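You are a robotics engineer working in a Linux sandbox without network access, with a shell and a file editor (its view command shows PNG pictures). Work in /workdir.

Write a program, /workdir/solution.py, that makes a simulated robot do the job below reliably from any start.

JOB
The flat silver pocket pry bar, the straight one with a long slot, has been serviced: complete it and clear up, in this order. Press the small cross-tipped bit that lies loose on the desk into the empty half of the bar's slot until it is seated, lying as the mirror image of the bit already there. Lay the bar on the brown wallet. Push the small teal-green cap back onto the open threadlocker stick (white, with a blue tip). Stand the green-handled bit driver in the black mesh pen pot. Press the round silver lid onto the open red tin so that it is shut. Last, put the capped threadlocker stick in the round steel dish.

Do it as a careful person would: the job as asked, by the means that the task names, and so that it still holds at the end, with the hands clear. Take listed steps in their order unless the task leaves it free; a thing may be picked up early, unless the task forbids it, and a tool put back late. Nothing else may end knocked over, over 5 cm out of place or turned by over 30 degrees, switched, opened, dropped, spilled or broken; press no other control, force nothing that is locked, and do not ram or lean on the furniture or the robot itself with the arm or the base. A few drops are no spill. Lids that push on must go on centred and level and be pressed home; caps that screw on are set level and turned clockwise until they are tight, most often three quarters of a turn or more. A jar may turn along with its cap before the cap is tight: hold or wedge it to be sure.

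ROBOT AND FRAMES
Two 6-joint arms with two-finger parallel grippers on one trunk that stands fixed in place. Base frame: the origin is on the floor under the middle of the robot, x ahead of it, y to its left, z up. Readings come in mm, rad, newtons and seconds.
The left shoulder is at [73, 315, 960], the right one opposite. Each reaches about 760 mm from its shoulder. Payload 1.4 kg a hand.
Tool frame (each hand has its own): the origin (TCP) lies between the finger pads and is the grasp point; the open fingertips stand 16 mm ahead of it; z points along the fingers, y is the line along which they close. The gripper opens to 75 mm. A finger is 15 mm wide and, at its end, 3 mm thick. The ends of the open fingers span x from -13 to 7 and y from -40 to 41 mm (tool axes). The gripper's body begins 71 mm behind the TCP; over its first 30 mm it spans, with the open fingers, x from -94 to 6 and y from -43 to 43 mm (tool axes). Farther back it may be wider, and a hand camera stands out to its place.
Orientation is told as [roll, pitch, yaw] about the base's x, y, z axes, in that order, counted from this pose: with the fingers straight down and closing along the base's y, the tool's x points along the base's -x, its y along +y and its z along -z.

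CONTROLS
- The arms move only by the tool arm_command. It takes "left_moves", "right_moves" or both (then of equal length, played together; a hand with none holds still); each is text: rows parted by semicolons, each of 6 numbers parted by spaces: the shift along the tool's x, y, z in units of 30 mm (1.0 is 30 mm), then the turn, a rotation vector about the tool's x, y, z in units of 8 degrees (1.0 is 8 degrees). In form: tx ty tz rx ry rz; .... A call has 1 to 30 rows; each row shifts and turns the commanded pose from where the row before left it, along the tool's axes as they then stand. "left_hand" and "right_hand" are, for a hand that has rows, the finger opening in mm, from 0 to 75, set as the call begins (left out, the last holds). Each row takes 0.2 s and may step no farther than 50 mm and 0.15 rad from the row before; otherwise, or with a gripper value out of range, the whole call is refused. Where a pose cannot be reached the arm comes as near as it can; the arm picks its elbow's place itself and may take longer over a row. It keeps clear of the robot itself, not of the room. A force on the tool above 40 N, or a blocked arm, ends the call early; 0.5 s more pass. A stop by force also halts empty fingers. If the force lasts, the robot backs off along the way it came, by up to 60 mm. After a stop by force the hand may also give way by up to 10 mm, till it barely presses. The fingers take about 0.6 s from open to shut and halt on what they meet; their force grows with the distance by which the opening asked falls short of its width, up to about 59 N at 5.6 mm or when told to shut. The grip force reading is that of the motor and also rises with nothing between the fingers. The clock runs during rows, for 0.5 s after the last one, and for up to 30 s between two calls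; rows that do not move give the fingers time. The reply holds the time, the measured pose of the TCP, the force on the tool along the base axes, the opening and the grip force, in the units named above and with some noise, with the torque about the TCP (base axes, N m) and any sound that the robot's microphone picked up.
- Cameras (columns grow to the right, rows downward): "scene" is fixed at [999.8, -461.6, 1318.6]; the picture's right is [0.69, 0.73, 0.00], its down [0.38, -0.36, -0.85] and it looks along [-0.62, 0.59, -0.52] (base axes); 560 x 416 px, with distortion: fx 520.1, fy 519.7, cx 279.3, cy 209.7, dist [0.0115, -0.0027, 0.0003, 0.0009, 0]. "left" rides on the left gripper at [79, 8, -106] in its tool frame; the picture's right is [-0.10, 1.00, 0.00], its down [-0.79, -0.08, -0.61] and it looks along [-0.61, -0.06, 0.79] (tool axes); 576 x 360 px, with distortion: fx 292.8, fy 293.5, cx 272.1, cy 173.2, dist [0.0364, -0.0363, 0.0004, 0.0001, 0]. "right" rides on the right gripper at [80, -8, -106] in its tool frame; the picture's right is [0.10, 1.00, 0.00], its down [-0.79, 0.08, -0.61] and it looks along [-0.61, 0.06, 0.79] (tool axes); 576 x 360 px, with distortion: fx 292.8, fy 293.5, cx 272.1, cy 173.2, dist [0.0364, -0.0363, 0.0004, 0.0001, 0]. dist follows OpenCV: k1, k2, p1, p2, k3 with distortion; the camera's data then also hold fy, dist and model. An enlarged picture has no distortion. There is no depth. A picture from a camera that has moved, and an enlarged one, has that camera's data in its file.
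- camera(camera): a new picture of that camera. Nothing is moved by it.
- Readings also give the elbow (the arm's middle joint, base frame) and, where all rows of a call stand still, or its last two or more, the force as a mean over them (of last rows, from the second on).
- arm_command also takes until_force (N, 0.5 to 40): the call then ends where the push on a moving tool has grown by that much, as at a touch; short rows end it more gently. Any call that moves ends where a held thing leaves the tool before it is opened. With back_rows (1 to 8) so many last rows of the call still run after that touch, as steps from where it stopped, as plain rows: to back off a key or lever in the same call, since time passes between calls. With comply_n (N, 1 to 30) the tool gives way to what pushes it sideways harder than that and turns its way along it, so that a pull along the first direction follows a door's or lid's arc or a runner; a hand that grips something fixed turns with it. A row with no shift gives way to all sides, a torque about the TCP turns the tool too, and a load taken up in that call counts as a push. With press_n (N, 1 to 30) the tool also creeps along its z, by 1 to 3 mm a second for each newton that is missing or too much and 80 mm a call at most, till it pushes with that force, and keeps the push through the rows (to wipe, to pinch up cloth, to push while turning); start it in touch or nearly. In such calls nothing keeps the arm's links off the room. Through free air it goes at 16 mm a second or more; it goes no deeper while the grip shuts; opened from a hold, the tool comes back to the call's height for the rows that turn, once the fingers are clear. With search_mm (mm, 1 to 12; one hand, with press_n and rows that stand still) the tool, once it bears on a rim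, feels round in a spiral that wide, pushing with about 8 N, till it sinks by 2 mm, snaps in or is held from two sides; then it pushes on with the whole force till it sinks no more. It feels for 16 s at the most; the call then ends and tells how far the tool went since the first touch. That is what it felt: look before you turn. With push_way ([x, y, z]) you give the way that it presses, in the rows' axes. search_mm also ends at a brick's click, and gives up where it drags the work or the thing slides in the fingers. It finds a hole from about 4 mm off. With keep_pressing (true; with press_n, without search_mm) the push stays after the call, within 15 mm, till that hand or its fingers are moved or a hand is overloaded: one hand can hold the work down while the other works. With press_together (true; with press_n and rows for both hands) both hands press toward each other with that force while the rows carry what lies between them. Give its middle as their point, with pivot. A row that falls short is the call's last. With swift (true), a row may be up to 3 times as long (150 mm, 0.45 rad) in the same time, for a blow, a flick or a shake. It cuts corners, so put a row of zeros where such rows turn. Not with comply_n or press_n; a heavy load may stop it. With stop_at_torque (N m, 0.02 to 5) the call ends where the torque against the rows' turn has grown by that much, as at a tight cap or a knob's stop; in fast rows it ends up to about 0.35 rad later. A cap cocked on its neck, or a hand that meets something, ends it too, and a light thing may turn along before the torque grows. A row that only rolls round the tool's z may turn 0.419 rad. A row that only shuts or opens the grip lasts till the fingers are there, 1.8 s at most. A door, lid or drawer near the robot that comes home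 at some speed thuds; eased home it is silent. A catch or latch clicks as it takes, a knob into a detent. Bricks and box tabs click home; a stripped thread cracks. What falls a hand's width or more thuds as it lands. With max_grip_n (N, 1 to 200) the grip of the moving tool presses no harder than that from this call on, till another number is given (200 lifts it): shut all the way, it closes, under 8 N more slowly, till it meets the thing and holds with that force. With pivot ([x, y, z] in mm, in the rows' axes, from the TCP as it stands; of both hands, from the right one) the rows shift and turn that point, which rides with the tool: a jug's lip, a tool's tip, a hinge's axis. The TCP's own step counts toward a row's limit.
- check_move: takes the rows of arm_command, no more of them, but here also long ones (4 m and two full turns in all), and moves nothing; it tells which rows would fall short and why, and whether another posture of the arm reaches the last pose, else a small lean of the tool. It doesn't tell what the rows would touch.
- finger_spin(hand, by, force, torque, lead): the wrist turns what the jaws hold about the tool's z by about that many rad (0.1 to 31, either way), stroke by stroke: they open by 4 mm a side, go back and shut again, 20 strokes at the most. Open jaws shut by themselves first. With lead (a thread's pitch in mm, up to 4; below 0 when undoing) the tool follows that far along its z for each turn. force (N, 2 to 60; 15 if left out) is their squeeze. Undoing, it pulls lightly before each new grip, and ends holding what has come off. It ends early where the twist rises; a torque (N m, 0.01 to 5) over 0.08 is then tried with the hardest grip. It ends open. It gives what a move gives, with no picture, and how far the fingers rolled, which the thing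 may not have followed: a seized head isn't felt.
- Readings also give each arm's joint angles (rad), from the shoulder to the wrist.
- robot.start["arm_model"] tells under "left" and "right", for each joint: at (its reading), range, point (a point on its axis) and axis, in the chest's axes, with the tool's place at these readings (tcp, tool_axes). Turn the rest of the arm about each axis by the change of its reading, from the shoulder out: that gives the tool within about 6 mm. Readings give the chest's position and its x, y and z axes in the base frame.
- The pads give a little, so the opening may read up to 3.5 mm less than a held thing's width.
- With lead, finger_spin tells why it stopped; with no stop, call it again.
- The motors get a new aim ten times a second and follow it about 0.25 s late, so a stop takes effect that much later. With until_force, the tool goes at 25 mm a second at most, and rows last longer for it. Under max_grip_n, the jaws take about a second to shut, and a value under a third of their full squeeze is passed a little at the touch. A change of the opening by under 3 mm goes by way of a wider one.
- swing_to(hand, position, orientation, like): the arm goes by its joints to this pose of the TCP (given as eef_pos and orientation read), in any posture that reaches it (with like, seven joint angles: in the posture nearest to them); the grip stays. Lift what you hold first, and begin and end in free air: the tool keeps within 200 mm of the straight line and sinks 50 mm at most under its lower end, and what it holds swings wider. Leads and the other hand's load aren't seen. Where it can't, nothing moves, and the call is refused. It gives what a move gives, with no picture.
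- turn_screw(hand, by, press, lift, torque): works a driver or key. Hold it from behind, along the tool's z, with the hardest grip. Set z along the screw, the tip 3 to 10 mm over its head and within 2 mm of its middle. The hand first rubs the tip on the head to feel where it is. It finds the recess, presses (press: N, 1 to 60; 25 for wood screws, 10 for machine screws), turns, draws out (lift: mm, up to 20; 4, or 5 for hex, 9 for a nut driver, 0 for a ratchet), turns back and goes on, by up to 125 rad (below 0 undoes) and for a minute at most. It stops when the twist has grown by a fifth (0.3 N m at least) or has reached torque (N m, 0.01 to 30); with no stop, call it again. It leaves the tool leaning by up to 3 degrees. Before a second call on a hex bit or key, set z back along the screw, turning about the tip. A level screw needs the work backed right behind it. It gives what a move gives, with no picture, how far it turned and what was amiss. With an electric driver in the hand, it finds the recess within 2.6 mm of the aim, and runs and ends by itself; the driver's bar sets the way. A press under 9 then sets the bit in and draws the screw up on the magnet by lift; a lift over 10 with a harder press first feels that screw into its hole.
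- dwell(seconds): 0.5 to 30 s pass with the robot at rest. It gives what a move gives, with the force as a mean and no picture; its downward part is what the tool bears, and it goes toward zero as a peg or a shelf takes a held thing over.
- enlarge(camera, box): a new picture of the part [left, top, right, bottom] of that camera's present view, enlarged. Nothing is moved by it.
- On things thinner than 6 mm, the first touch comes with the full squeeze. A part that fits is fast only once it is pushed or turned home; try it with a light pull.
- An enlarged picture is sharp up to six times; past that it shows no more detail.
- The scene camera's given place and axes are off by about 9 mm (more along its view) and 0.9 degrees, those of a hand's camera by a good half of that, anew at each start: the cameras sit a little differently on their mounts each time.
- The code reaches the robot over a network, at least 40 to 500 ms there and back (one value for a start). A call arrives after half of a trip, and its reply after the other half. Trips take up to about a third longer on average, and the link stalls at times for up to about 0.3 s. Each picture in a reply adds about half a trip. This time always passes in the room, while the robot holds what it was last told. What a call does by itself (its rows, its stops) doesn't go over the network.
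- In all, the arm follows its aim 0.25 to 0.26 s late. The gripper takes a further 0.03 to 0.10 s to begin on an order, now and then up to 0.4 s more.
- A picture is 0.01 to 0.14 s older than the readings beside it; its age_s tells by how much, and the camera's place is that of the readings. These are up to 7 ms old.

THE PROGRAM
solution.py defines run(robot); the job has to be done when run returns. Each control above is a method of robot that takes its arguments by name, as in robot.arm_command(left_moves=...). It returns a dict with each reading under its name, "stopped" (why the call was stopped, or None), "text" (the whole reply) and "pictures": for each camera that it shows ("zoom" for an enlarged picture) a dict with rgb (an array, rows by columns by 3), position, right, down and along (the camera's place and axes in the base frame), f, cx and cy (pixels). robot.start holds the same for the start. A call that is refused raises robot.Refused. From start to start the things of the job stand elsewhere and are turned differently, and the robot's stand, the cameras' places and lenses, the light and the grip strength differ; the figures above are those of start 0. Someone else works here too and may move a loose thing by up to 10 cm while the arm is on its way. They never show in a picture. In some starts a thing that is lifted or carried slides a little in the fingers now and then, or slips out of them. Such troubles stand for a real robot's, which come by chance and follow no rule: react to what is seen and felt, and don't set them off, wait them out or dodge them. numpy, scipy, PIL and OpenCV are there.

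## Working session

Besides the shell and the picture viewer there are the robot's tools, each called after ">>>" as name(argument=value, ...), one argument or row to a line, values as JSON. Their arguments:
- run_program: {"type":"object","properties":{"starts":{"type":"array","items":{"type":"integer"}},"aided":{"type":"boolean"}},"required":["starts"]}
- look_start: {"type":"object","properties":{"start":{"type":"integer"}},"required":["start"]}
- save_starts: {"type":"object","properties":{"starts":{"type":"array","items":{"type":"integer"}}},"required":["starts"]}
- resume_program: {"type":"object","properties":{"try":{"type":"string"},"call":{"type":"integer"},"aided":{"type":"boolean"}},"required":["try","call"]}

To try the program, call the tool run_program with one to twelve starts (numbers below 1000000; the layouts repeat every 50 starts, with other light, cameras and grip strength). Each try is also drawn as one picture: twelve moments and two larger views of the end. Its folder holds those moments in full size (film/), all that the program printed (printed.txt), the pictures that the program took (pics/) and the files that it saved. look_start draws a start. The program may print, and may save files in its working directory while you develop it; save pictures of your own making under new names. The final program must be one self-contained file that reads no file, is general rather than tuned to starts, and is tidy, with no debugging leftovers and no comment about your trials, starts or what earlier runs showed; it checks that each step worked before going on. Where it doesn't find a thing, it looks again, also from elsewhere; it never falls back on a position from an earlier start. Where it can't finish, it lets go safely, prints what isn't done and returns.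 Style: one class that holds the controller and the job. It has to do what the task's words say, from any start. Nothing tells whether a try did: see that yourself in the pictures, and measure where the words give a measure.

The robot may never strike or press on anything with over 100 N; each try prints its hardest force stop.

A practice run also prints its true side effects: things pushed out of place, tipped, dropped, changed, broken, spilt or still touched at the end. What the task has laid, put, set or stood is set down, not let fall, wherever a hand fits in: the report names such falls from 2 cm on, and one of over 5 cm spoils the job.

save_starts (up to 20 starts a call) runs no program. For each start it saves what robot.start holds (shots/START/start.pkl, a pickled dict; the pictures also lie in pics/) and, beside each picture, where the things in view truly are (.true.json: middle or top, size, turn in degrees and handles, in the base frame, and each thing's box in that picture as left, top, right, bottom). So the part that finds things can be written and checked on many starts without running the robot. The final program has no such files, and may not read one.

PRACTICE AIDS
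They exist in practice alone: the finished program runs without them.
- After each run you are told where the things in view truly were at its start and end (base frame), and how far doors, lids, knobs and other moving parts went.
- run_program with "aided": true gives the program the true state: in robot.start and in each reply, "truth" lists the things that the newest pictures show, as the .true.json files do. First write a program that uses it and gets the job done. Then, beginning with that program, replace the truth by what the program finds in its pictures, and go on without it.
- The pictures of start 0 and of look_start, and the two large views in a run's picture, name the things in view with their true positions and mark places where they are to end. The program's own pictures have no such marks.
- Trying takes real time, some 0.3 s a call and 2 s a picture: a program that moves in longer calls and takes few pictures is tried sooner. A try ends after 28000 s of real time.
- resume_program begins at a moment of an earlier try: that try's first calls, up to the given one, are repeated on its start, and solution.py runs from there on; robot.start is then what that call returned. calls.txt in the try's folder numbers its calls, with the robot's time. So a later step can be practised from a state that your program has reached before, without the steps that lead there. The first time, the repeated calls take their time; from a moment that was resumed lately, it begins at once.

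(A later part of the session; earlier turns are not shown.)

View /workdir/view/m.png

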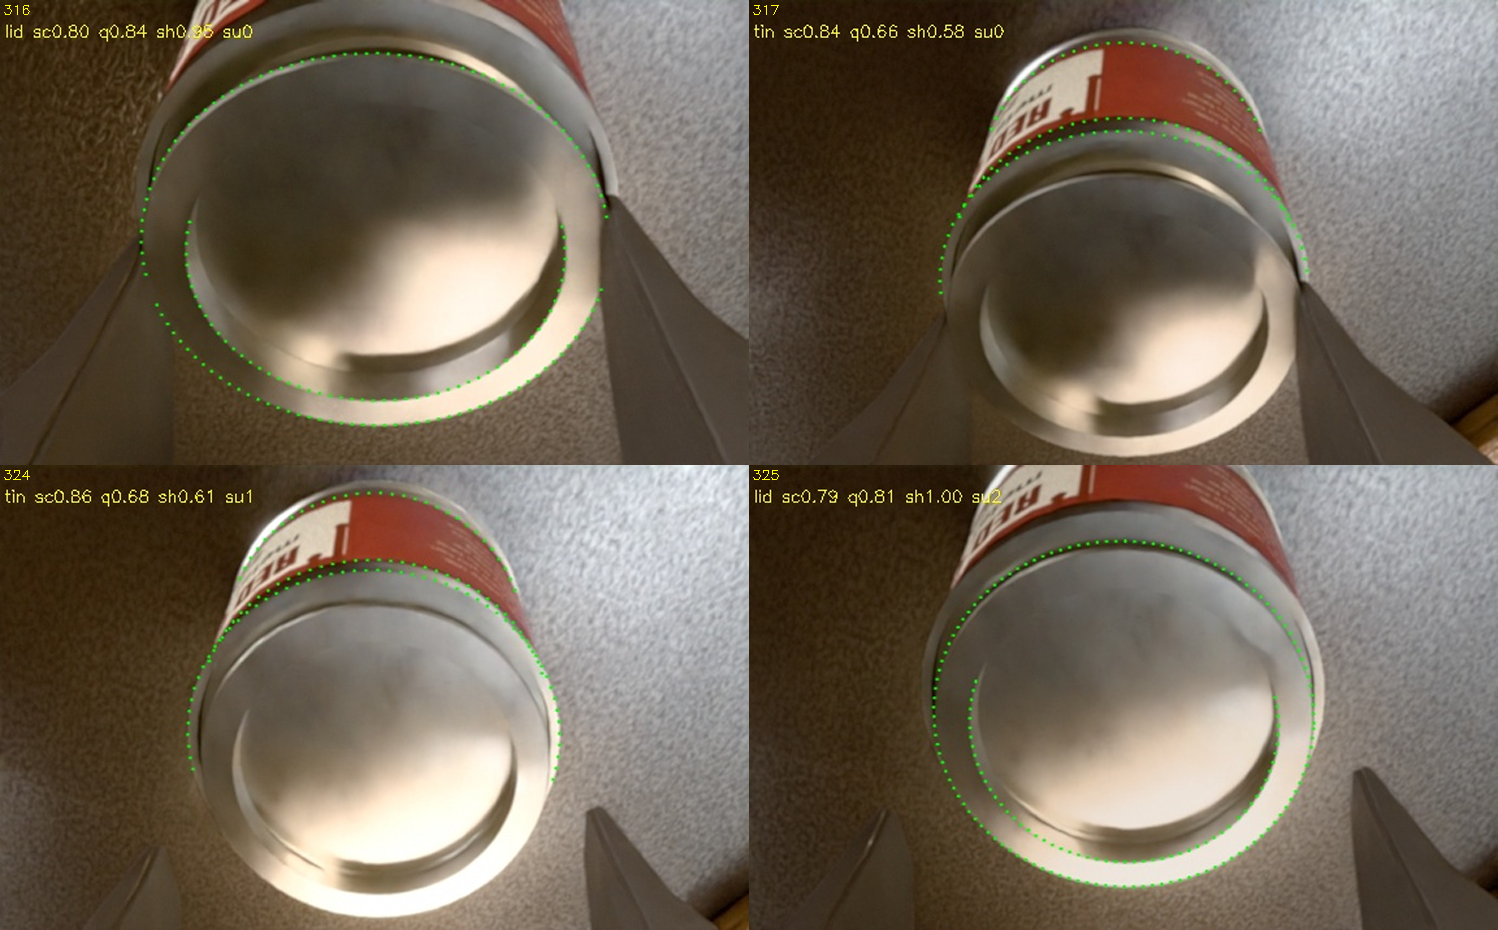

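```bash
cd /workdir; ls; ls runs | tail -20; wc -l dev/src/*.py; cat dev/src/10_head.py dev/src/20_shapes.py
```

```text
dev
pics
runs
shots
solution.py
start0
view
021_start0
021_start2
021_start6
021_start8
022_start2
022_start6
023_start0
023_start12
023_start8
024_start6
025_start0
025_start1
025_start2
025_start6
026_start0
026_start1
026_start2
026_start6
027_start3
028_start3
  211 dev/src/10_head.py
  147 dev/src/20_shapes.py
  257 dev/src/30_model.py
  186 dev/src/40_see.py
   66 dev/src/45_find.py
  213 dev/src/50_move.py
  171 dev/src/60_look.py
  323 dev/src/70_handle.py
   92 dev/src/80_job.py
 1666 total
"""Complete the serviced pry bar and clear the desk.

The arms are soft and their readings are off by some degrees, so the program keeps one
Kalman filter over the error of each arm, the mounts of the hand cameras and the poses of
all things. It is fed by fitting outlines of the things to the hand cameras' pictures.
Units are mm, rad and N; a pose is a 4 x 4 matrix.
"""
from contextlib import suppress
from functools import cache
from itertools import islice
from operator import itemgetter
from types import SimpleNamespace

import cv2
import numpy as np
from numpy.lib.stride_tricks import sliding_window_view
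from scipy.spatial import ConvexHull
from scipy.spatial.transform import Rotation

DEG = np.pi / 180
DESK = 760.0
HIGH = DESK + 135
TRUNK_FRONT, TRUNK_TOP = 155.0, 885.0
HANDS = ("left", "right")
JOINTS = [0, 1, 3, 4, 5, 6]
X, Y, Z = np.eye(3)
AROUND = np.arange(0, 360, 15) * DEG
FIRST = itemgetter(0)

# The chart: a picture of the desk from straight above, in which things are searched for.
CELL, CORNER, CELLS = 2.0, np.array([130.0, -640.0]), (390, 640)
PLACES = CORNER + CELL * np.stack(np.indices(CELLS[::-1])[::-1], -1)


# ---------------------------------------------------------------- geometry

def spin(vector):
    """Rotation matrices from rotation vectors."""
    vector = np.asarray(vector, float)
    return Rotation.from_rotvec(vector.reshape(-1, 3)).as_matrix().reshape(vector.shape + (3,))


def frame(place=(0, 0, 0), axes=np.eye(3)):
    place = np.asarray(place, float)
    pose = np.zeros(np.broadcast_shapes(place.shape[:-1], axes.shape[:-2]) + (4, 4))
    pose[..., :3, :3], pose[..., :3, 3], pose[..., 3, 3] = axes, place, 1
    return pose


def turned(axis, angle, point=(0, 0, 0)):
    """The turn about an axis through a point."""
    axes = spin(np.multiply.outer(angle, axis))
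    return frame(point - axes @ np.asarray(point, float), axes)


def inverse(pose):
    return np.linalg.inv(pose)


def carry(pose, points):
    """Points given in a pose's frame, told in the frame of its parent."""
    return points @ np.swapaxes(pose[..., :3, :3], -1, -2) + pose[..., None, :3, 3]


def nudged(pose, change):
    """A pose shifted and turned about its own origin, along its parent's axes."""
    return frame(pose[..., :3, 3] + change[..., :3], spin(change[..., 3:]) @ pose[..., :3, :3])


def change_from(old, new):
    """The inverse of nudged."""
    axes = new[..., :3, :3] @ np.swapaxes(old[..., :3, :3], -1, -2)
    turn = Rotation.from_matrix(axes.reshape(-1, 3, 3)).as_rotvec().reshape(axes.shape[:-1])
    return np.concatenate([new[..., :3, 3] - old[..., :3, 3], turn], -1)


def raised(pose, height):
    return frame(np.multiply.outer(height, Z)) @ pose


def pointing(yaw, tilt=0.0, lean=0.0):
    """Tool axes: fingers down, tilted about their closing line, leaned across it, yawed."""
    return turned(Z, yaw) @ turned(X, lean) @ turned(-Y, tilt) @ np.diag([-1.0, 1, -1, 1])


def heading(vector):
    return np.arctan2(vector[..., 1], vector[..., 0])


def wrap(angle):
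    return (angle + np.pi) % (2 * np.pi) - np.pi


def norm(vector):
    return np.linalg.norm(vector, axis=-1)


def combinations(*ranges):
    return [grid.ravel() for grid in np.meshgrid(*ranges, indexing="ij")]


def ring(radius, z, x=0.0, y=0.0, sides=48):
    angle = np.linspace(0, 2 * np.pi, sides + 1)
    return np.c_[x + radius * np.cos(angle), y + radius * np.sin(angle), np.full(sides + 1, z)]


def lathe(*profile):
    """Rings about z, each given as (radius, z)."""
    return np.vstack([ring(radius, z) for radius, z in profile])


def spindle(*profile, sides=24):
    """Rings about x, each given as (radius, x)."""
    return np.vstack([ring(radius, x, sides=sides)[:, [2, 0, 1]] for radius, x in profile])


def flat(z, *corners):
    return np.array([(x, y, z) for x, y in corners], float)


def both_sides(z, *corners):
    return flat(z, *corners), flat(z, *corners) * [1, -1, 1]


def block(xs, ys, zs):
    return np.transpose(combinations(xs, ys, zs)).astype(float)


def solid(points):
    """A convex body: its corners and its faces' planes."""
    planes = np.unique(ConvexHull(points).equations.round(4), axis=0)
    return SimpleNamespace(points=points, planes=planes)


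def hidden_by(body, eye, points, margin):
    """Whether the body, grown by the margin, lies between the eye and each point."""
    at_eye = body.planes[:, :3] @ eye + body.planes[:, 3] - margin
    slope = (points - eye) @ body.planes[:, :3].T
    crossing = -at_eye / np.where(slope == 0, 1e-9, slope)
    enters = np.where(slope < 0, crossing, 0).max(1)
    leaves = np.where(slope >= 0, crossing, 1).min(1)
    return np.maximum(enters, 0) < np.minimum(leaves, 1)


def project(view, points):
    """Pixels of points given in the camera's frame."""
    return view.f * points[..., :2] / np.maximum(points[..., 2:], 1.0) + view.centre


def pixel_motion(view, points, origin):
    """How the pixels of points move as their body is nudged about its origin."""
    x, y, z = points.T
    lens = np.zeros((len(points), 2, 3))
    lens[:, 0, 0] = lens[:, 1, 1] = view.f / z
    lens[:, 0, 2], lens[:, 1, 2] = -view.f * x / z ** 2, -view.f * y / z ** 2
    return np.concatenate([lens, np.cross((points - origin)[:, None], lens)], 2)


def sample(image, pixels):
    pixels = pixels.astype(np.float32)
    return cv2.remap(image, pixels[..., 0], pixels[..., 1], cv2.INTER_LINEAR,
                     borderMode=cv2.BORDER_REPLICATE)


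def edge_field(image, floor=None):
    """Per pixel, the doubled angle of the gradient; edges well above the floor all count alike."""
    layers = cv2.split(cv2.GaussianBlur(image, (0, 0), 0.9))
    slopes = [(cv2.Sobel(layer, -1, 1, 0), cv2.Sobel(layer, -1, 0, 1)) for layer in layers]
    xx, xy, yy = (sum(slope[i] * slope[k] for slope in slopes) / len(layers) for i, k in ((0, 0), (0, 1), (1, 1)))
    strength = xx + yy + (floor or 3 * np.median(xx + yy) + 0.02)
    return cv2.merge([(xx - yy) / strength, 2 * xy / strength])


def ramp(value, low, high):
    return np.clip((value - low) / (high - low), 0, 1)


def cues(tones):
    """Per pixel, how well it shows each colour, and how much lighter it is than what is around."""
    red, green, blue = cv2.split(cv2.GaussianBlur(tones, (0, 0), 0.8))
    warm, cold = red - green, blue - green
    maps = {"teal": ramp(-warm - 1.3 * abs(cold + 0.25), 0.7, 1.7), "blue": ramp(cold, 1.3, 2.6),
            "red": ramp(warm + 0.7 * cold, 1.0, 1.8), "light": (green - cv2.blur(green, (151, 151))) / 4}
    maps["brown"] = ramp(warm, 1.1, 1.6) * (1 - maps["red"])
    maps["busy"] = norm(edge_field(tones, 2.0))
    maps["green"] = ramp(-warm - 0.8 * cold, 0.4, 1.0) * (1 - maps["teal"])
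    return maps


def stencil(cue, corners, yaw):
    """The kernel that answers 1 to a patch of this outline on the chart, or to its edge."""
    reach = int(norm(corners[:, :2]).max() / CELL) + 10
    pixels = cv2.convexHull(np.int32((carry(turned(Z, yaw), corners)[:, :2] / CELL + reach + 0.5) * 4))
    patch = cv2.fillConvexPoly(np.zeros((8 * reach + 4,) * 2, np.float32), pixels, 1)
    patch = cv2.resize(patch, None, fx=0.25, fy=0.25, interpolation=cv2.INTER_AREA)
    if cue == "edge":
        field = edge_field(patch, 8)
        return field / norm(field).sum()
    near, far, weight = (3, 8, 4) if cue == "busy" else (2, 6, 1)
    around = np.subtract(*(cv2.dilate(patch, np.ones((3, 3)), iterations=count) for count in (far, near)))
    return patch / patch.sum() - weight * around / around.sum()


def correlate(image, kernel):
    return cv2.matchTemplate(np.pad(image, len(kernel) // 2), kernel, cv2.TM_CCORR)


def doubled(normals):
    return np.c_[normals[:, 0] ** 2 - normals[:, 1] ** 2, 2 * normals[:, 0] * normals[:, 1]]


# ---------------------------------------------------------------- the things

def shape(solids, lines=(), near=(), far=(), grain=0.5, silhouette=True, hollow=False, radius=0, focus=None, sure=0.9):
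    """Convex bodies and the lines that show on them; of some rings only one half shows.

    The grain is how true to life they are (mm); a fit of more merit than sure is no mishap.
    """
    points = np.vstack(solids)
    return SimpleNamespace(
        solids=[solid(s) for s in solids], grain=grain, silhouette=silhouette, hollow=hollow, sure=sure,
        lines=[(line, half) for group, half in ((lines, 0), (near, 1), (far, -1)) for line in group],
        points=points, focus=points if focus is None else focus, radius=radius, top=points[:, 2].max(),
        middle=(points.min(0) + points.max(0)) / 2, half=np.ptp(points, axis=0) / 2)


def finger(side, width):
    """One finger in three pieces, its end first, in the tool's frame."""
    def section(z, back, thickness):
        return block([back, 7.0], side * (width / 2 + np.array([0, thickness])), [z])
    sections = [section(16, -4.2, 2.7), section(-4, -22, 6.0), section(-14, -31, 7.7),
                section(-71, -94, 26)]
    return [np.vstack(pair) for pair in zip(sections, sections[1:])]


def hand_points(width):
    """Points all over the fingers, the gripper's body, the camera and the wrist."""
    edges = [np.linspace(piece[:4], piece[4:], count).reshape(-1, 3)
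             for side in (-1, 1) for piece, count in zip(finger(side, width), (4, 2, 5))]
    return np.vstack([*edges, HOUSING])


def hull_points(form):
    """A few points that span a thing."""
    if form.radius:
        return np.vstack([ring(form.radius, z, sides=10) for z in np.linspace(0, form.top, 3)])
    return form.middle + form.half * block(np.linspace(-1, 1, 9), [-1, 1], [-1, 1])


PALM = block([-94, 8], [-50, 50], [-101, -68])
HOUSING = np.vstack([block([-94, -60, -26, 8], [-48, -24, 0, 24, 48], [-71, -101]),
                     *(block([x], [-26, 0, 26], [z]) for x, z in ((60, -118), (97, -91), (113, -112), (78, -140))),
                     *(ring(42, z, -44, sides=8) for z in (-140, -180, -220, -260))])
FINGERTIP = np.array([1.4, 0, 16.0])

# Each thing as it rests on the desk, with its origin under its middle. The bar's x points to
# its prying end; that of the bit and the driver points to the tip.
SHAPES = {
    "bar": shape(
        [np.vstack([block([-78, 63], [-9, 9], [0, 7]), block([78], [-9, 9], [0, 0.8]),
                    block([-78, 47.5], [-9, 9], [9.5])])],
        [ring(4.1, 9.8, 48.8, sides=16), ring(4.1, 9.8, -36.5, 0.9, sides=16),
         ring(4.1, 9.8, -61.3, sides=16), ring(4, 9.5, -52.9, sides=6),
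         *both_sides(7.2, (53, 8.8), (62.7, 8.8), (62.7, 0)),
         *both_sides(9.5, (-30.9, 0), (-30.9, 2.2), (-24, 2.2), (-24, 4), (-21.7, 6.3), (34.3, 6.3),
                     (36.6, 4), (36.6, 2.2), (43.3, 2.2), (43.3, 0)),
         *both_sides(9.5, (-48, 8.8), (-77.7, 8.8), (-77.7, 2.5), (-67.4, 2.5), (-67.4, 0)),
         flat(9.5, (-48, 8.8), (47, 8.8)), flat(9.5, (47, -8.8), (-30.5, -8.8), (-40.3, -3))],
        silhouette=False, focus=block([-32, 54], [-9, 9], [9.5]), sure=1.1),
    "bit": shape(
        [spindle((3.67, -12.5), (3.67, -1.3), sides=6) + 3.18 * Z,
         spindle((3.0, -1.3), (3.0, 6), (0.5, 12.5)) + 3.18 * Z],
        both_sides(6.36, (-12.5, 0), (-12.5, 1.83), (-1.3, 1.83), (-1.3, 0)), grain=0.25, sure=1.1),
    "wallet": shape(
        [np.vstack([block([-54.5, 54.5], [-42, 42], [2, 16]), block([-51, 51], [-46, 46], [2, 16]),
                    block([-51, 51], [-42, 42], [0, 18])])], grain=1),
    "cap": shape([lathe((10, 0), (10, 23), (9, 24))], near=[ring(9, 24)], grain=0.4, radius=10),
    "stick": shape([lathe((7.4, 62.8), (7.4, 67.3), (6.7, 68)), lathe((8.6, 55.6), (8.6, 62.8)),
                    lathe((10, 0), (10, 55.6))], grain=0.4, radius=10),
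    "capped stick": shape([lathe((10, 55.6), (10, 78.6), (9, 79.6)), lathe((10, 0), (10, 55.6))],
                          near=[ring(9, 79.6)], grain=0.4, radius=10),
    "driver": shape(
        [spindle((9, -59), (12.2, -52), (12.3, -17), (9, -3)) + 11.5 * Z,
         spindle((9, -3), (10, 17)) + 11.5 * Z, spindle((3.1, 17), (3.1, 41)) + 11.5 * Z,
         spindle((4.9, 41), (4.9, 61)) + 11.5 * Z]),
    "pot": shape([lathe((39, 0), (40, 97))], near=[ring(38, 98), ring(40, 93)], far=[ring(38, 94)],
                 grain=1, hollow=True, radius=40),
    "tin": shape([lathe((37, 0), (37, 57))], [ring(37, 56)], [ring(36.25, 48.7), ring(36.25, 7.1)], [ring(27, 51.4)],
                 grain=0.4, silhouette=False, hollow=True, radius=37),
    "lid": shape([lathe((34, 6.2), (34, 7))], far=[ring(27.7, 7)], radius=34),
    "dish": shape([lathe((62, 0), (74, 42))], [ring(73.8, 41.5)], far=[ring(62, 13.5)],
                  grain=1, silhouette=False, hollow=True, radius=74),
}

# What gives each thing away on the chart: a cue within, or an edge along, a level outline.
BAR, BIT = block([-78, 76], [-9, 9], [8]), flat(3.5, (-12.5, -3.6), (-12.5, 3.6), (7, 3), (12, 0), (7, -3))
WALLET, HANDLE = block([-54, 54], [-45, 45], [16]), block([-58, 5], [-11, 11], [13])
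MARKS = {
    "cap": [("teal", ring(10, 13))],
    "stick": [("blue", ring(7.4, 66)), ("blue", ring(6, 66)), ("light", ring(9, 30))],
    "wallet": [("brown", WALLET), ("edge", WALLET)],
    "tin": [("red", ring(38, 22)), ("edge", ring(36.5, 56)), ("edge", ring(28, 52.5))],
    "lid": [("edge", ring(34, 6)), ("edge", ring(27.7, 7)), ("light", ring(34, 6))],
    "dish": [("edge", ring(74, 42)), ("edge", ring(74, 42)), ("light", ring(62, 14))],
    "pot": [("edge", ring(39, 96)), ("edge", ring(39, 96)), ("edge", ring(39, 2))],
    "driver": [("green", HANDLE), ("edge", HANDLE), ("edge", block([15, 61], [-4, 4], [11]))],
    "bar": [("edge", BAR), ("light", BAR), ("busy", BAR * [1.03, 1.3, 1])],
    "bit": [("edge", BIT), ("light", BIT), ("busy", BIT * [1.1, 1.2, 1]), ("busy", BIT * [1.1, 1.2, 1])],
}
LATER_MARKS = {"capped stick": [("teal", ring(10, 70)), ("teal", ring(9, 70)), ("light", ring(9, 30))]}
TURNS = {"wallet": (180, 15), "driver": (360, 10), "bar": (180, 5), "bit": (180, 15)}
LANDMARKS = {"cap": 2.5, "stick": 2.5, "wallet": 5, "tin": 5}
HOMES = {"bit": "bar", "bar": "wallet", "cap": "stick", "driver": "pot", "lid": "tin",
         "capped stick": "dish"}
WALLS = {"pot": 3, "dish": 12}
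SEAT = frame([23.6, 0, 2.7], spin(np.pi * Z))


# Postures from which each hand's camera sees its side of the desk.
SURVEY = {
    "left": [(0.33, 0.22, 1.57, 1.37, 1.57, -0.35), (0.31, 0.15, 1.65, 1.24, 1.51, 0.44),
             (0.74, -0.18, 1.27, 1.45, 1.46, 1.36), (0.16, 0.29, 1.03, 1.27, 1.22, 1.51)],
    "right": [(0.09, 0.51, 1.16, 1.45, 1.25, 0.63), (0.61, 0.34, 1.21, 1.45, 1.89, -0.08),
              (0.08, 0.12, 1.36, 1.44, 1.49, -1.02), (0.27, 0.41, 0.71, 1.20, 1.50, -1.60)],
}


def grip_of(spots, width, opening, force, depth, floor, rise, tilts, leans=(0,), ease=40):
    """How a thing is held. Each spot is (x, y, z, cost); depth counts from the fingertips,
    which stay this far above its floor; rise is the height from which it comes down at its home;
    a tilt of ease degrees costs 1."""
    return SimpleNamespace(**locals())


GRIPS = {
    "bit": grip_of([(-6.9, 0, 3.2, 0)], 7.3, 18, 25, 3, 0, 30, range(-10, 31, 5), range(-6, 7, 3), ease=12),
    "bar": grip_of([(0, 0, 4.5, 0), (-15, 0, 4.5, 0.5), (15, 0, 4.5, 0.5)], 18, 36, 45, 3, 1.5, 30,
                   range(-10, 51, 5), range(-9, 10, 3)),
    "cap": grip_of([(0, 0, 14, 0), (0, 0, 18, 0.7), (0, 0, 22, 2)], 20, 38, 45, 8, 4, 40, range(0, 58, 3)),
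    "stick": grip_of([(0, 0, 42, 0)], 20, 38, 45, 8, 4, 30, range(0, 71, 5)),
    "driver": grip_of([(-45, 0, 11.5, 0), (-35, 0, 11.5, 0.4), (-22, 0, 11.5, 1.0)], 24.5, 46, 55, 8, 3, 115,
                      range(-30, 61, 10), range(-30, 31, 15)),
    "lid": grip_of([(0, 0, 6.6, 0)], 68, 75, 30, 3.5, 2, 30, range(-10, 31, 5)),
    "capped stick": grip_of([(0, 0, 46, 0), (0, 0, 68, 0.6)], 20, 38, 45, 8, 4, 65, range(0, 71, 5)),
}


def join_of(heights, opening, clear, proud, spots, newtons):
    """How a thing is snapped onto its home: the heights at which it is lined up, the opening and
    the rise that free the fingers, how proud it then stands, and where and how hard to press it."""
    return SimpleNamespace(**locals())


JOINS = {
    "bit": join_of((13, 8.8), 12, 20, 4.5, np.array([(-6, 0, 6.4), (-4, 0, 6.4), (-8, 0, 6.4), (2, 0, 6.4)]), 24),
    "cap": join_of((22, 15.5), 38, 45, 2, np.array([24 * Z] * 2), 28),
    "lid": join_of((13, 5.5), 75, 25, 0, np.array([1.5 * Z] * 3), 36),
}
```

```bash
cd /workdir; cat dev/src/30_model.py dev/src/40_see.py
```

```text
# ---------------------------------------------------------------- the robot

# The state of the filter. For each arm: offsets and gravity flex of the joints, the pose of
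# its foot and of its camera, and a small error that belongs to the present posture alone. Then
# come the poses of the scene camera and of each thing, and the "glance": the error of a single
# fit to a single picture.
OFFSET, FLEX, FOOT, MOUNT, LOCAL = (slice(k, k + 6) for k in range(0, 30, 6))
ARM_SPREAD = np.r_[np.array([0.5, 0.6, 0.7, 4.0, 1.3, 2.2]) * DEG,
                   np.array([0, 0.025, 0.04, 0.12, 0.2, 0]) * DEG,
                   1.5, 1.5, 1.5, 0.2 * DEG, 0.4 * DEG, 0,
                   5, 5, 5, np.full(3, 0.5 * DEG),
                   np.full(3, 0.7), np.full(3, 0.16 * DEG)]
USUAL_FLEX = np.array([0, 0.06, 0.07, 0.26, 0.7, 0]) * DEG
USUAL_TILT = np.array([0, -1.1, 0]) * DEG
USUAL_POSTURE = np.array([0, 0.468, 1.63, 1.045, 1.57, 0])
SCENE_SPREAD = np.r_[np.full(3, 10.0), np.full(3, 0.9 * DEG)]
TAKEN = np.r_[1.5, 0.5, 1.0, 1.5 * DEG, 3 * DEG, 1.5 * DEG]
SLID = np.r_[1.0, 0.2, 1.0, 0.5 * DEG, 2 * DEG, 0.5 * DEG]
PLACED = np.r_[2, 2, 2, np.full(3, 4 * DEG)]
SHIFTED = np.r_[4, 4, 0, 0, 0, 4 * DEG]
LYING = np.r_[7, 7, 0.1, 0.2 * DEG, 0.2 * DEG, 5 * DEG]
LOST = np.r_[100, 100, LYING[2:]]

# The joints: their play, how far a command has to lead them to break loose and to keep them
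# going, how much one jog scatters, and their stiffness in N mm per rad.
PLAY = np.array([0.155, 0.05, 0.01, 0.02, 0.07, 0.08]) * DEG
STICKING = np.array([0.4, 1.0, 0.8, 0.55, 0.5, 0.6]) * DEG + PLAY
SLIDING = np.array([0.15, 0.6, 0.45, 0.35, 0.3, 0.25]) * DEG + PLAY
JUMP = np.array([0.1, 0.16, 0.16, 0.13, 0.13, 0.2]) * DEG
STIFFNESS = np.array([80, 80, 80, 10, 10, 10]) * 1000.0
STRETCHED = 42 * DEG
ROW_UNITS = np.r_[np.full(3, 30.0), np.full(3, 8 * DEG)]


class Setback(Exception):
    """A step that did not go as planned."""


class Job:
    def __init__(self, robot):
        self.robot = robot
        self.readings = dict(robot.start)
        self.arm = {hand: self.read_arm(hand) for hand in HANDS}
        self.part = {hand: slice(30 * k, 30 * k + 30) for k, hand in enumerate(HANDS)}
        self.part |= {name: slice(60 + 6 * k, 66 + 6 * k) for k, name in enumerate(["scene", *SHAPES, "glance"])}
        self.state = np.zeros(self.part["glance"].stop)
        self.cover = np.diag(np.r_[ARM_SPREAD, ARM_SPREAD, SCENE_SPREAD, self.state[66:]] ** 2)
        self.scene = self.camera_pose(self.readings["pictures"]["scene"])
        self.lens = {camera: self.lens_of(picture) for camera, picture in self.readings["pictures"].items()}
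        self.anchor = {}
        self.holder = {}
        self.last_seen = {}
        self.taken_at = {}
        self.snapped = False

    # ------------------------------------------------------------ kinematics

    def read_arm(self, hand):
        """What the start tells of an arm, and what the program has to remember of it."""
        model, chest = self.readings["arm_model"][hand], np.array(self.readings["chest position"])
        axes = np.array(model["axis"])[JOINTS]
        tool_axes = Rotation.from_matrix(np.transpose(model["tool_axes"])).as_matrix()
        arm = SimpleNamespace(at=np.array(model["at"])[JOINTS], axes=axes / norm(axes)[:, None],
                              limits=np.array(model["range"])[JOINTS],
                              points=np.array(model["point"])[JOINTS] + chest,
                              tool=frame(model["tcp"] + chest, tool_axes))
        arm.mount = inverse(arm.tool) @ self.camera_pose(self.readings["pictures"][hand])
        arm.aim, arm.seen_from, arm.side = arm.tool, arm.at, np.sign(arm.points[0, 1])
        arm.opening, arm.parked = 75.0, False
        arm.jog, arm.bias = np.tile(STICKING + SLIDING, (2, 1)) / 2, np.zeros(6)
        arm.motors, arm.lag = arm.at, np.zeros(6)
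        return arm

    @staticmethod
    def camera_pose(picture):
        axes = np.transpose([picture["right"], picture["down"], picture["along"]])
        return frame(picture["position"], Rotation.from_matrix(axes).as_matrix())

    @staticmethod
    def lens_of(picture):
        return SimpleNamespace(f=picture["f"], centre=np.array([picture["cx"], picture["cy"]]),
                               size=np.array(picture["rgb"].shape[1::-1]))

    def links(self, hand, joints):
        """How each link has moved since the start, at these joint angles."""
        arm, moved = self.arm[hand], [np.eye(4)]
        for k in range(6):
            moved.append(moved[-1] @ turned(arm.axes[k], joints[..., k] - arm.at[k], arm.points[k]))
        return moved[1:]

    def forward(self, hand, joints):
        return self.links(hand, joints)[-1] @ self.arm[hand].tool

    def jacobian(self, hand, joints, spot=(0, 0, 0)):
        """The change of pose, at a spot on the tool, per radian of each joint."""
        arm, links = self.arm[hand], np.stack(self.links(hand, joints), -3)
        axes = (links[..., :3, :3] @ arm.axes[..., None])[..., 0]
        levers = carry(links[..., 5, :, :] @ arm.tool, np.array([spot])) - carry(links, arm.points[:, None])[..., 0, :]
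        return np.swapaxes(np.concatenate([np.cross(axes, levers), axes], -1), -1, -2)

    def solve(self, hand, poses, slack=0.0):
        """Joint angles for tool poses, and the room left to the nearest limit (< 0: none).

        The arm stays short of its full stretch by the slack.
        """
        arm = self.arm[hand]
        foot, pitch_axis, swing_axis, roll_axis = arm.points[0], *arm.axes[[1, 4, 5]]
        wrist = arm.points[5] + roll_axis * ((arm.points[4] - arm.points[5]) @ roll_axis)
        ahead = np.cross(pitch_axis, Z)
        shoulder, elbow, pitch, end = ((p - foot) @ ahead + 1j * p[2] for p in (*arm.points[1:4], wrist))
        upper, fore, last = elbow - shoulder, pitch - elbow, end - pitch

        moved = poses @ inverse(arm.tool)
        goal = moved[..., :3, :3] @ wrist + moved[..., :3, 3]
        azimuth = heading(goal - foot)
        along = poses[..., :3, 2]
        down = along[..., 0] * np.cos(azimuth) + along[..., 1] * np.sin(azimuth) + 1j * along[..., 2]
        down = down / np.maximum(abs(down), 1e-9)
        span = norm((goal - foot)[..., :2]) + 1j * goal[..., 2] - abs(last) * down - shoulder
        spare = abs(upper) + abs(fore) - abs(span) - slack
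        span = span * (1 + np.minimum(spare, 0) / abs(span))
        cosine = (abs(span) ** 2 + abs(upper) ** 2 - abs(fore) ** 2) / (2 * abs(span) * abs(upper))
        new_upper = abs(upper) * np.exp(1j * (np.angle(span) + np.arccos(np.clip(cosine, -1, 1))))
        first, second, third = (np.angle(old / new) for old, new in (
            (upper, new_upper), (fore, span - new_upper), (last, down + 1e-12)))
        swing = azimuth - heading(ahead)
        rest = inverse(turned(Z, swing) @ turned(pitch_axis, third))[..., :3, :3] @ moved[..., :3, :3]
        rolled, swung = rest @ roll_axis, swing_axis @ rest
        joints = arm.at + np.stack([
            swing * arm.axes[0, 2], first, second - first, third - second,
            np.arctan2(np.cross(roll_axis, rolled) @ swing_axis, rolled @ roll_axis),
            np.arctan2(np.cross(swung, swing_axis) @ roll_axis, swung @ swing_axis)], -1)
        middle, half = arm.limits.mean(1), np.diff(arm.limits)[:, 0] / 2
        joints = middle + wrap(joints - middle)
        room = (half - abs(joints - middle) - [0, 0, 0.15, 0, 0.15, 0]).min(-1)
        return joints, np.minimum(room, (spare + 4) / 150)

    def gravity_torques(self, hand, joints):
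        """Roughly what each joint bears, in N m."""
        arm, links = self.arm[hand], self.links(hand, joints)
        spots = [(link @ np.r_[point, 1])[..., :3] for link, point in zip(links, arm.points)]
        palm = (links[5] @ arm.tool @ [-44, 0, -90, 1])[..., :3]
        masses = [(1.4, (spots[1] + spots[2]) / 2), (1.0, (spots[2] + spots[3]) / 2),
                  (0.45, spots[4]), (0.4, spots[5]), (0.9, palm)]
        return np.stack([sum(np.cross(spot - spots[k], -0.0098 * kg * Z) for kg, spot in masses[max(k - 1, 0):])
                         [..., None, :] @ (links[k][..., :3, :3] @ arm.axes[k])[..., None]
                         for k in range(6)], -1)[..., 0, 0, :]

    # ------------------------------------------------------------ the filter

    def read_pose(self, hand):
        axes = Rotation.from_euler("xyz", self.readings[hand + "_orientation"]).as_matrix()
        return frame(self.readings[hand + "_eef_pos"], axes) @ pointing(0.0)

    def joints(self, hand):
        """The joint angles behind the play of the gears."""
        return self.arm[hand].motors + self.arm[hand].lag

    def width(self, hand):
        """The opening of the fingers; free ones are where they were sent."""
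        reading, asked = self.readings[hand + "_width"], self.arm[hand].opening
        return asked if abs(reading - asked) < 0.8 else reading

    def bent(self, hand, joints, error, turns=0.0):
        """The tool's pose on a tilted foot, with joints that are offset and give to their load."""
        flex = (USUAL_FLEX + error[..., FLEX]) * self.gravity_torques(hand, joints)
        foot = self.arm[hand].points[0]
        tilt = frame(foot, spin(USUAL_TILT + error[..., FOOT][..., 3:])) @ frame(-foot)
        return tilt @ self.forward(hand, joints + error[..., OFFSET] + flex + turns)

    def trim(self, hand, error):
        """The shift by which the arm is trimmed so that, in its usual posture, the tool's place reads true."""
        miss = self.forward(hand, USUAL_POSTURE) - self.bent(hand, USUAL_POSTURE, error)
        return miss[..., :3, 3] + error[..., FOOT][..., :3]

    def tool(self, hand, joints=None, state=None):
        """Where the tool truly is when the joints read so."""
        joints = self.joints(hand) if joints is None else joints
        error = (self.state if state is None else state)[..., self.part[hand]]
        slopes = self.jacobian(hand, joints) * np.repeat([1, 200], 3)[:, None]
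        back = np.swapaxes(slopes, -1, -2)
        turns = np.linalg.solve(back @ slopes + 100 * np.eye(6), back[..., :3]) @ self.trim(hand, error)[..., None]
        return nudged(self.bent(hand, joints, error, turns[..., 0]), error[..., LOCAL])

    def joints_for(self, hand, poses, rounds=4):
        """The readings at which the tool truly has these poses, and the room left."""
        wanted = poses @ inverse(self.tool(hand)) @ self.read_pose(hand)
        slack = 4 + 0.6 * norm(self.trim(hand, self.state[self.part[hand]]))
        for _ in range(rounds):
            joints = self.solve(hand, wanted, slack)[0]
            wanted = nudged(poses, change_from(self.tool(hand, joints), self.forward(hand, joints)))
        return self.solve(hand, wanted, slack)

    def eye(self, view, state=None):
        state = self.state if state is None else state
        if view.camera == "scene":
            return nudged(self.scene, state[..., self.part["scene"]])
        mount = nudged(self.arm[view.hand].mount, state[..., self.part[view.hand]][..., MOUNT])
        return self.tool(view.hand, view.joints, state) @ mount

    def in_parent(self, name, state=None):
        """A thing's pose in the base frame or, while it is held, in the tool's frame."""
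        return nudged(self.anchor[name], (self.state if state is None else state)[..., self.part[name]])

    def pose(self, name, state=None, view=None):
        if name == "fingers":
            return self.tool(view.hand, view.joints, state)
        hand = self.holder.get(name)
        if hand is None:
            return self.in_parent(name, state)
        joints = view.joints if view and view.hand == hand else None
        return self.tool(hand, joints, state) @ self.in_parent(name, state)

    def linearise(self, pose_of, state):
        """A pose that depends on the state, and how it changes with it."""
        step = 1e-5
        poses = pose_of(state + step * np.eye(len(state) + 1, len(state), -1))
        return poses[0], change_from(poses[0], poses[1:]).T / step

    def belief(self):
        return SimpleNamespace(state=self.state.copy(), cover=self.cover.copy(), anchor=dict(self.anchor))

    def accept(self, belief):
        self.state, self.cover, self.anchor = belief.state.copy(), belief.cover.copy(), dict(belief.anchor)

    def believe(self, name, pose, spread=LYING):
        """Start afresh with a thing at this pose in its parent's frame."""
        self.anchor[name] = pose
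        self.reset(name, np.diag(np.square(spread)))

    def reset(self, name, cover):
        part = self.part[name]
        self.state[part], self.cover[part], self.cover[:, part] = 0, 0, 0
        self.cover[part, part] = cover

    def doubt(self, name, spread):
        self.cover[self.part[name], self.part[name]] += np.diag(np.square(spread))

    def forget(self, name):
        if name in self.anchor:
            self.last_seen[name] = self.pose(name)[:3, 3]
        self.anchor.pop(name, None)
        self.holder.pop(name, None)

    def visit(self, hand, joints):
        """The error of the last posture fades with the way that the joints have gone."""
        way = norm(joints - self.arm[hand].seen_from)
        keep = np.exp(-way / 0.5) * (1.0 if way < 0.001 else 0.97)
        local = np.arange(len(self.state))[self.part[hand]][LOCAL]
        self.state[local] *= keep
        self.cover[local] *= keep
        self.cover[:, local] *= keep
        self.cover[local, local] += (1 - keep ** 2) * ARM_SPREAD[LOCAL] ** 2
        self.arm[hand].seen_from = joints

    # ------------------------------------------------------------ fitting outlines

    def as_view(self, hand, camera, picture):
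        """A picture without distortion, with the posture of the working hand at the time."""
        view, image = self.lens_of(picture), picture["rgb"]
        if "dist" in picture:
            lens, plain = (np.array([[view.f, 0, picture["cx"]], [0, fy, picture["cy"]], [0, 0, 1]])
                           for fy in (picture["fy"], view.f))
            maps = cv2.initUndistortRectifyMap(lens, np.array(picture["dist"], float), None, plain,
                                               image.shape[1::-1], cv2.CV_32FC1)
            image = cv2.remap(image, *maps, cv2.INTER_CUBIC, borderMode=cv2.BORDER_REPLICATE)
        view.hand, view.camera, view.width, view.joints = hand, camera, self.width(hand), self.joints(hand)
        if camera == hand:
            tool = self.camera_pose(picture) @ inverse(self.arm[hand].mount)
            view.joints = self.solve(hand, tool)[0] + self.arm[hand].lag
        view.rgb, view.tones, view.fields = image, np.sqrt(image.astype(np.float32) + 4), {}
        view.cues, free = cues(view.tones), np.pad(np.ones(view.size[::-1] - 2, np.uint8), 1)
        load = [carry(self.in_parent(name), SHAPES[name].points) for name in self.held(hand)]
        for part in [PALM, *finger(-1, view.width), *finger(1, view.width), *load]:
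            pixels = project(view, carry(inverse(self.eye(view)) @ self.tool(hand, view.joints), part))
            cv2.fillConvexPoly(free, cv2.convexHull(np.int32(pixels)), 0)
        view.free = ramp(cv2.distanceTransform(free, cv2.DIST_L2, 3), 6, 12)
        return view

    def shape_of(self, name, view):
        if name == "fingers":
            return shape([finger(side, view.width)[0] for side in (-1, 1)])
        return SHAPES[name]

    def blockers(self, name, view, state):
        """The bodies that may stand in front of a thing, each with its pose and a margin."""
        tool = self.tool(view.hand, view.joints, state)
        parts = [part for side in (-1, 1) for part in finger(side, view.width)[name == "fingers":]]
        bodies = [(solid(part), tool, 0.1 if name in self.holder else 1.0) for part in parts + [PALM]]
        for other in set(self.anchor) - {name, HOMES.get(name)}:
            bodies += [(body, self.pose(other, state, view), 1.0) for body in SHAPES[other].solids]
        return bodies

    def outline(self, name, view, state, pose=None):
        """Points on the edges of a thing that the view should show, and the edges' directions."""
        form, eye = self.shape_of(name, view), self.eye(view, state)
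        pose = self.pose(name, state, view) if pose is None else pose
        seen = inverse(eye) @ pose
        lines = list(form.lines)
        for body in form.solids if form.silhouette else ():
            hull = cv2.convexHull(project(view, carry(seen, body.points)).astype(np.float32),
                                  returnPoints=False)[:, 0]
            lines.append((body.points[np.r_[hull, hull[0]]], 0))
        ways = [np.r_[0, np.cumsum(norm(np.diff(project(view, carry(seen, line)), axis=0)))]
                for line, _ in lines]
        spacing = np.clip(sum(way[-1] for way in ways) / 220, 2.0, 9.0)
        points, directions = [], []
        for (line, half), way in zip(lines, ways):
            marks = np.arange(spacing / 2, way[-1], spacing)
            spots = np.transpose([np.interp(marks, way, values) for values in line.T])
            facing = half * np.sum(spots[:, :2] * (inverse(seen)[:2, 3] - spots[:, :2]), 1) >= 0
            points.append(spots[facing])
            directions.append(np.diff(line, axis=0)[np.searchsorted(way, marks[facing]) - 1])
        points, directions = np.vstack(points), np.vstack(directions)
        pixels = project(view, carry(seen, points))
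        shown = np.all((pixels > 4) & (pixels < view.size - 5), 1) & (carry(seen, points)[:, 2] > 30)
        bodies = [(body, pose, -0.3) for body in form.solids if not form.hollow]
        for body, where, margin in bodies + self.blockers(name, view, state):
            back = inverse(where)
            shown[shown] = ~hidden_by(body, (back @ eye)[:3, 3], carry(back @ pose, points[shown]), margin)
        return points[shown], directions[shown] / norm(directions[shown])[:, None], shown.mean()

    @staticmethod
    def traced(view, seen, points, directions):
        """Pixels and normals of an outline."""
        pixels = project(view, carry(seen, points))
        along = project(view, carry(seen, points + 0.05 * directions)) - pixels
        return pixels, along[:, ::-1] * [-1, 1] / np.maximum(norm(along), 1e-9)[:, None]

    @staticmethod
    def slide_outline(view, pixels, normals, motions, reach, shrink):
        """Shift an outline, and turn and stretch it by its likely motions, onto the edges."""
        if shrink not in view.fields:
            small = cv2.resize(view.tones, None, fx=1 / shrink, fy=1 / shrink, interpolation=cv2.INTER_AREA)
            view.fields[shrink] = edge_field(small)
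        reach, pad = int(np.ceil(reach / shrink)), int(np.ceil(reach / shrink)) + 1
        field = np.pad(view.fields[shrink].transpose(2, 0, 1), ((0, 0), (pad, pad), (pad, pad)))
        windows = sliding_window_view(field, (2 * reach + 1,) * 2, (1, 2))
        bends, sizes, _ = np.linalg.svd((motions - motions.mean(0)).reshape(-1, 6), full_matrices=False)
        bends = (bends * sizes).T[:2].reshape(2, -1, 2)
        counts = np.minimum(1.3 * norm(bends).max(1) / shrink, [14, 4]).astype(int)
        wanted, best = doubled(normals).T.astype(np.float32).ravel() / len(pixels), (-np.inf, pixels)
        for amounts in zip(*combinations(*(np.arange(-n, n + 1) * 2.5 / (n + 0.5) for n in counts))):
            bent = pixels + np.tensordot(amounts, bends, 1)
            column, row = np.clip(np.round((bent + 0.5) / shrink + 0.5), 0, np.array(windows.shape[2:0:-1]) - 1).T
            scores = wanted @ windows[:, row.astype(int), column.astype(int)].reshape(len(wanted), -1)
            score = scores.max() - 0.003 * np.dot(amounts, amounts)
            if score > best[0]:
                best = score, bent + shrink * (np.array(divmod(scores.argmax(), 2 * reach + 1))[::-1] - reach)
        return best

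    @staticmethod
    def nearest_edges(view, pixels, normals, reach):
        """How far along its normal the edge lies from each pixel, and how clear it is (0 to 1)."""
        offsets = np.arange(-10, 10.01, 0.25)
        across = pixels[:, None] + offsets[:, None] * normals[:, None]
        along = normals[:, None, ::-1] * [-1, 1] * min(view.f / 500, 2.0)
        profile = sum(sample(view.tones, across + k * along) for k in range(-2, 3)) / 5
        profile = cv2.GaussianBlur(profile, (15, 1), 2.5)
        slope = norm(np.gradient(profile, axis=1)) * 4
        peaks = (slope >= np.roll(slope, 1, 1)) & (slope > np.roll(slope, -1, 1))
        clear = slope ** 2 / (slope ** 2 + (2 * np.median(slope) + 0.03) ** 2)
        best = (peaks * np.sqrt(slope) * clear * np.exp(-0.5 * (offsets / reach) ** 2)).argmax(1)
        return offsets[best], clear[np.arange(len(best)), best]

    def seen_pose(self, name, view, state):
        """A thing's pose in the camera's frame, and how it changes with the state."""
        return self.linearise(lambda states: nudged(
            inverse(self.eye(view, states)) @ self.pose(name, states, view), states[:, self.part["glance"]]), state)

    def glance(self, name, view):
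        """Make room in the filter for the error of one more fit, which is largest in depth."""
        self.visit(view.hand, view.joints)
        ray, grain = (inverse(self.eye(view)) @ self.pose(name, None, view))[:3, 3], self.shape_of(name, view).grain
        cover = np.diag(np.r_[np.full(3, 0.5 * grain), np.full(3, 0.7 * DEG)] ** 2)
        cover[:3, :3] += np.outer(ray, ray) * 0.012 ** 2
        self.reset("glance", cover)

    def weigh(self, state, slopes, rows, misses, weights):
        """The filter's answer to misses in a picture, which were measured at this state."""
        facts, spread = rows.T @ (weights[:, None] * rows), slopes @ self.cover @ slopes.T
        gain = self.cover @ slopes.T @ np.linalg.inv(np.eye(6) + facts @ spread)
        step = gain @ (rows.T @ (weights * misses) + facts @ slopes @ (state - self.state))
        cover, moved = self.cover - gain @ facts @ slopes @ self.cover, slopes @ step
        return SimpleNamespace(state=self.state + step, cover=(cover + cover.T) / 2, anchor=dict(self.anchor),
                               surprise=moved @ np.linalg.solve(spread, moved))

    def pin(self, name, view, point, pixel, error):
        """Fit one point of a thing to a pixel, which may be off by this error (mm)."""
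        self.glance(name, view)
        state = self.state
        for _ in range(3):
            seen, slopes = self.seen_pose(name, view, state)
            spot = carry(seen, point)
            fit = self.weigh(state, slopes, pixel_motion(view, spot, seen[:3, 3])[0], pixel - project(view, spot)[0],
                             np.full(2, (spot[0, 2] / view.f / error) ** 2))
            state = fit.state
        return fit

    def match(self, name, view, reach=1.5):
        """Fit a thing's outline to a view, within reach (mm) of where it may be.

        Gives the filter's state as this would leave it, how well the outline lies on edges,
        and the surprise at the result; None if too little of the thing is in view.
        """
        self.glance(name, view)
        state = self.state
        seen, slopes = self.seen_pose(name, view, state)
        points, directions, share = self.outline(name, view, state)
        if len(points) < 12 or share < 0.12:
            return None
        depth = carry(seen, points)[:, 2].mean()
        pixels, normals = self.traced(view, seen, points, directions)
        motions = pixel_motion(view, carry(seen, points), seen[:3, 3]) @ np.linalg.cholesky(
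            slopes @ self.cover @ slopes.T)
        reach = min(reach * view.f / depth + 2.5 * norm(motions.mean(0)).max(), 30 * view.f / depth)
        shrink = max(round(self.shape_of(name, view).grain * view.f / depth), int(reach / 45) + 1)
        score, goal = self.slide_outline(view, pixels, normals, motions, reach, shrink)
        for search in (0, 0, 3.5, 2.5, 2.0, 1.5):
            if search in (3.5, 2.0):
                points, directions, share = self.outline(name, view, state)
                if len(points) < 12:
                    return None
            pixels, normals = self.traced(view, seen, points, directions)
            rows = pixel_motion(view, carry(seen, points), seen[:3, 3])
            trust = 24 / max(len(points), 24) / (0.4 ** 2 + (0.12 * view.f / depth) ** 2)
            if search:
                misses, clear = self.nearest_edges(view, pixels, normals, search)
                rows, left = np.einsum("nk,nkj->nj", normals, rows), misses
                for _ in range(3):
                    fit = self.weigh(state, slopes, rows, misses, trust * clear / (1 + (2 * left / search) ** 2) ** 2)
                    left = misses - rows @ slopes @ (fit.state - state)
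            else:
                fit = self.weigh(state, slopes, rows.reshape(-1, 6), (goal - pixels).ravel(),
                                 np.full(goal.size, trust / 4))
            state = fit.state
            seen, slopes = self.seen_pose(name, view, state)
        fit.score, fit.share, fit.held = score, share, name in self.holder
        fit.quality = np.mean(clear * (abs(left) < 0.7 + 0.1 * view.f / depth))
        return fit
```

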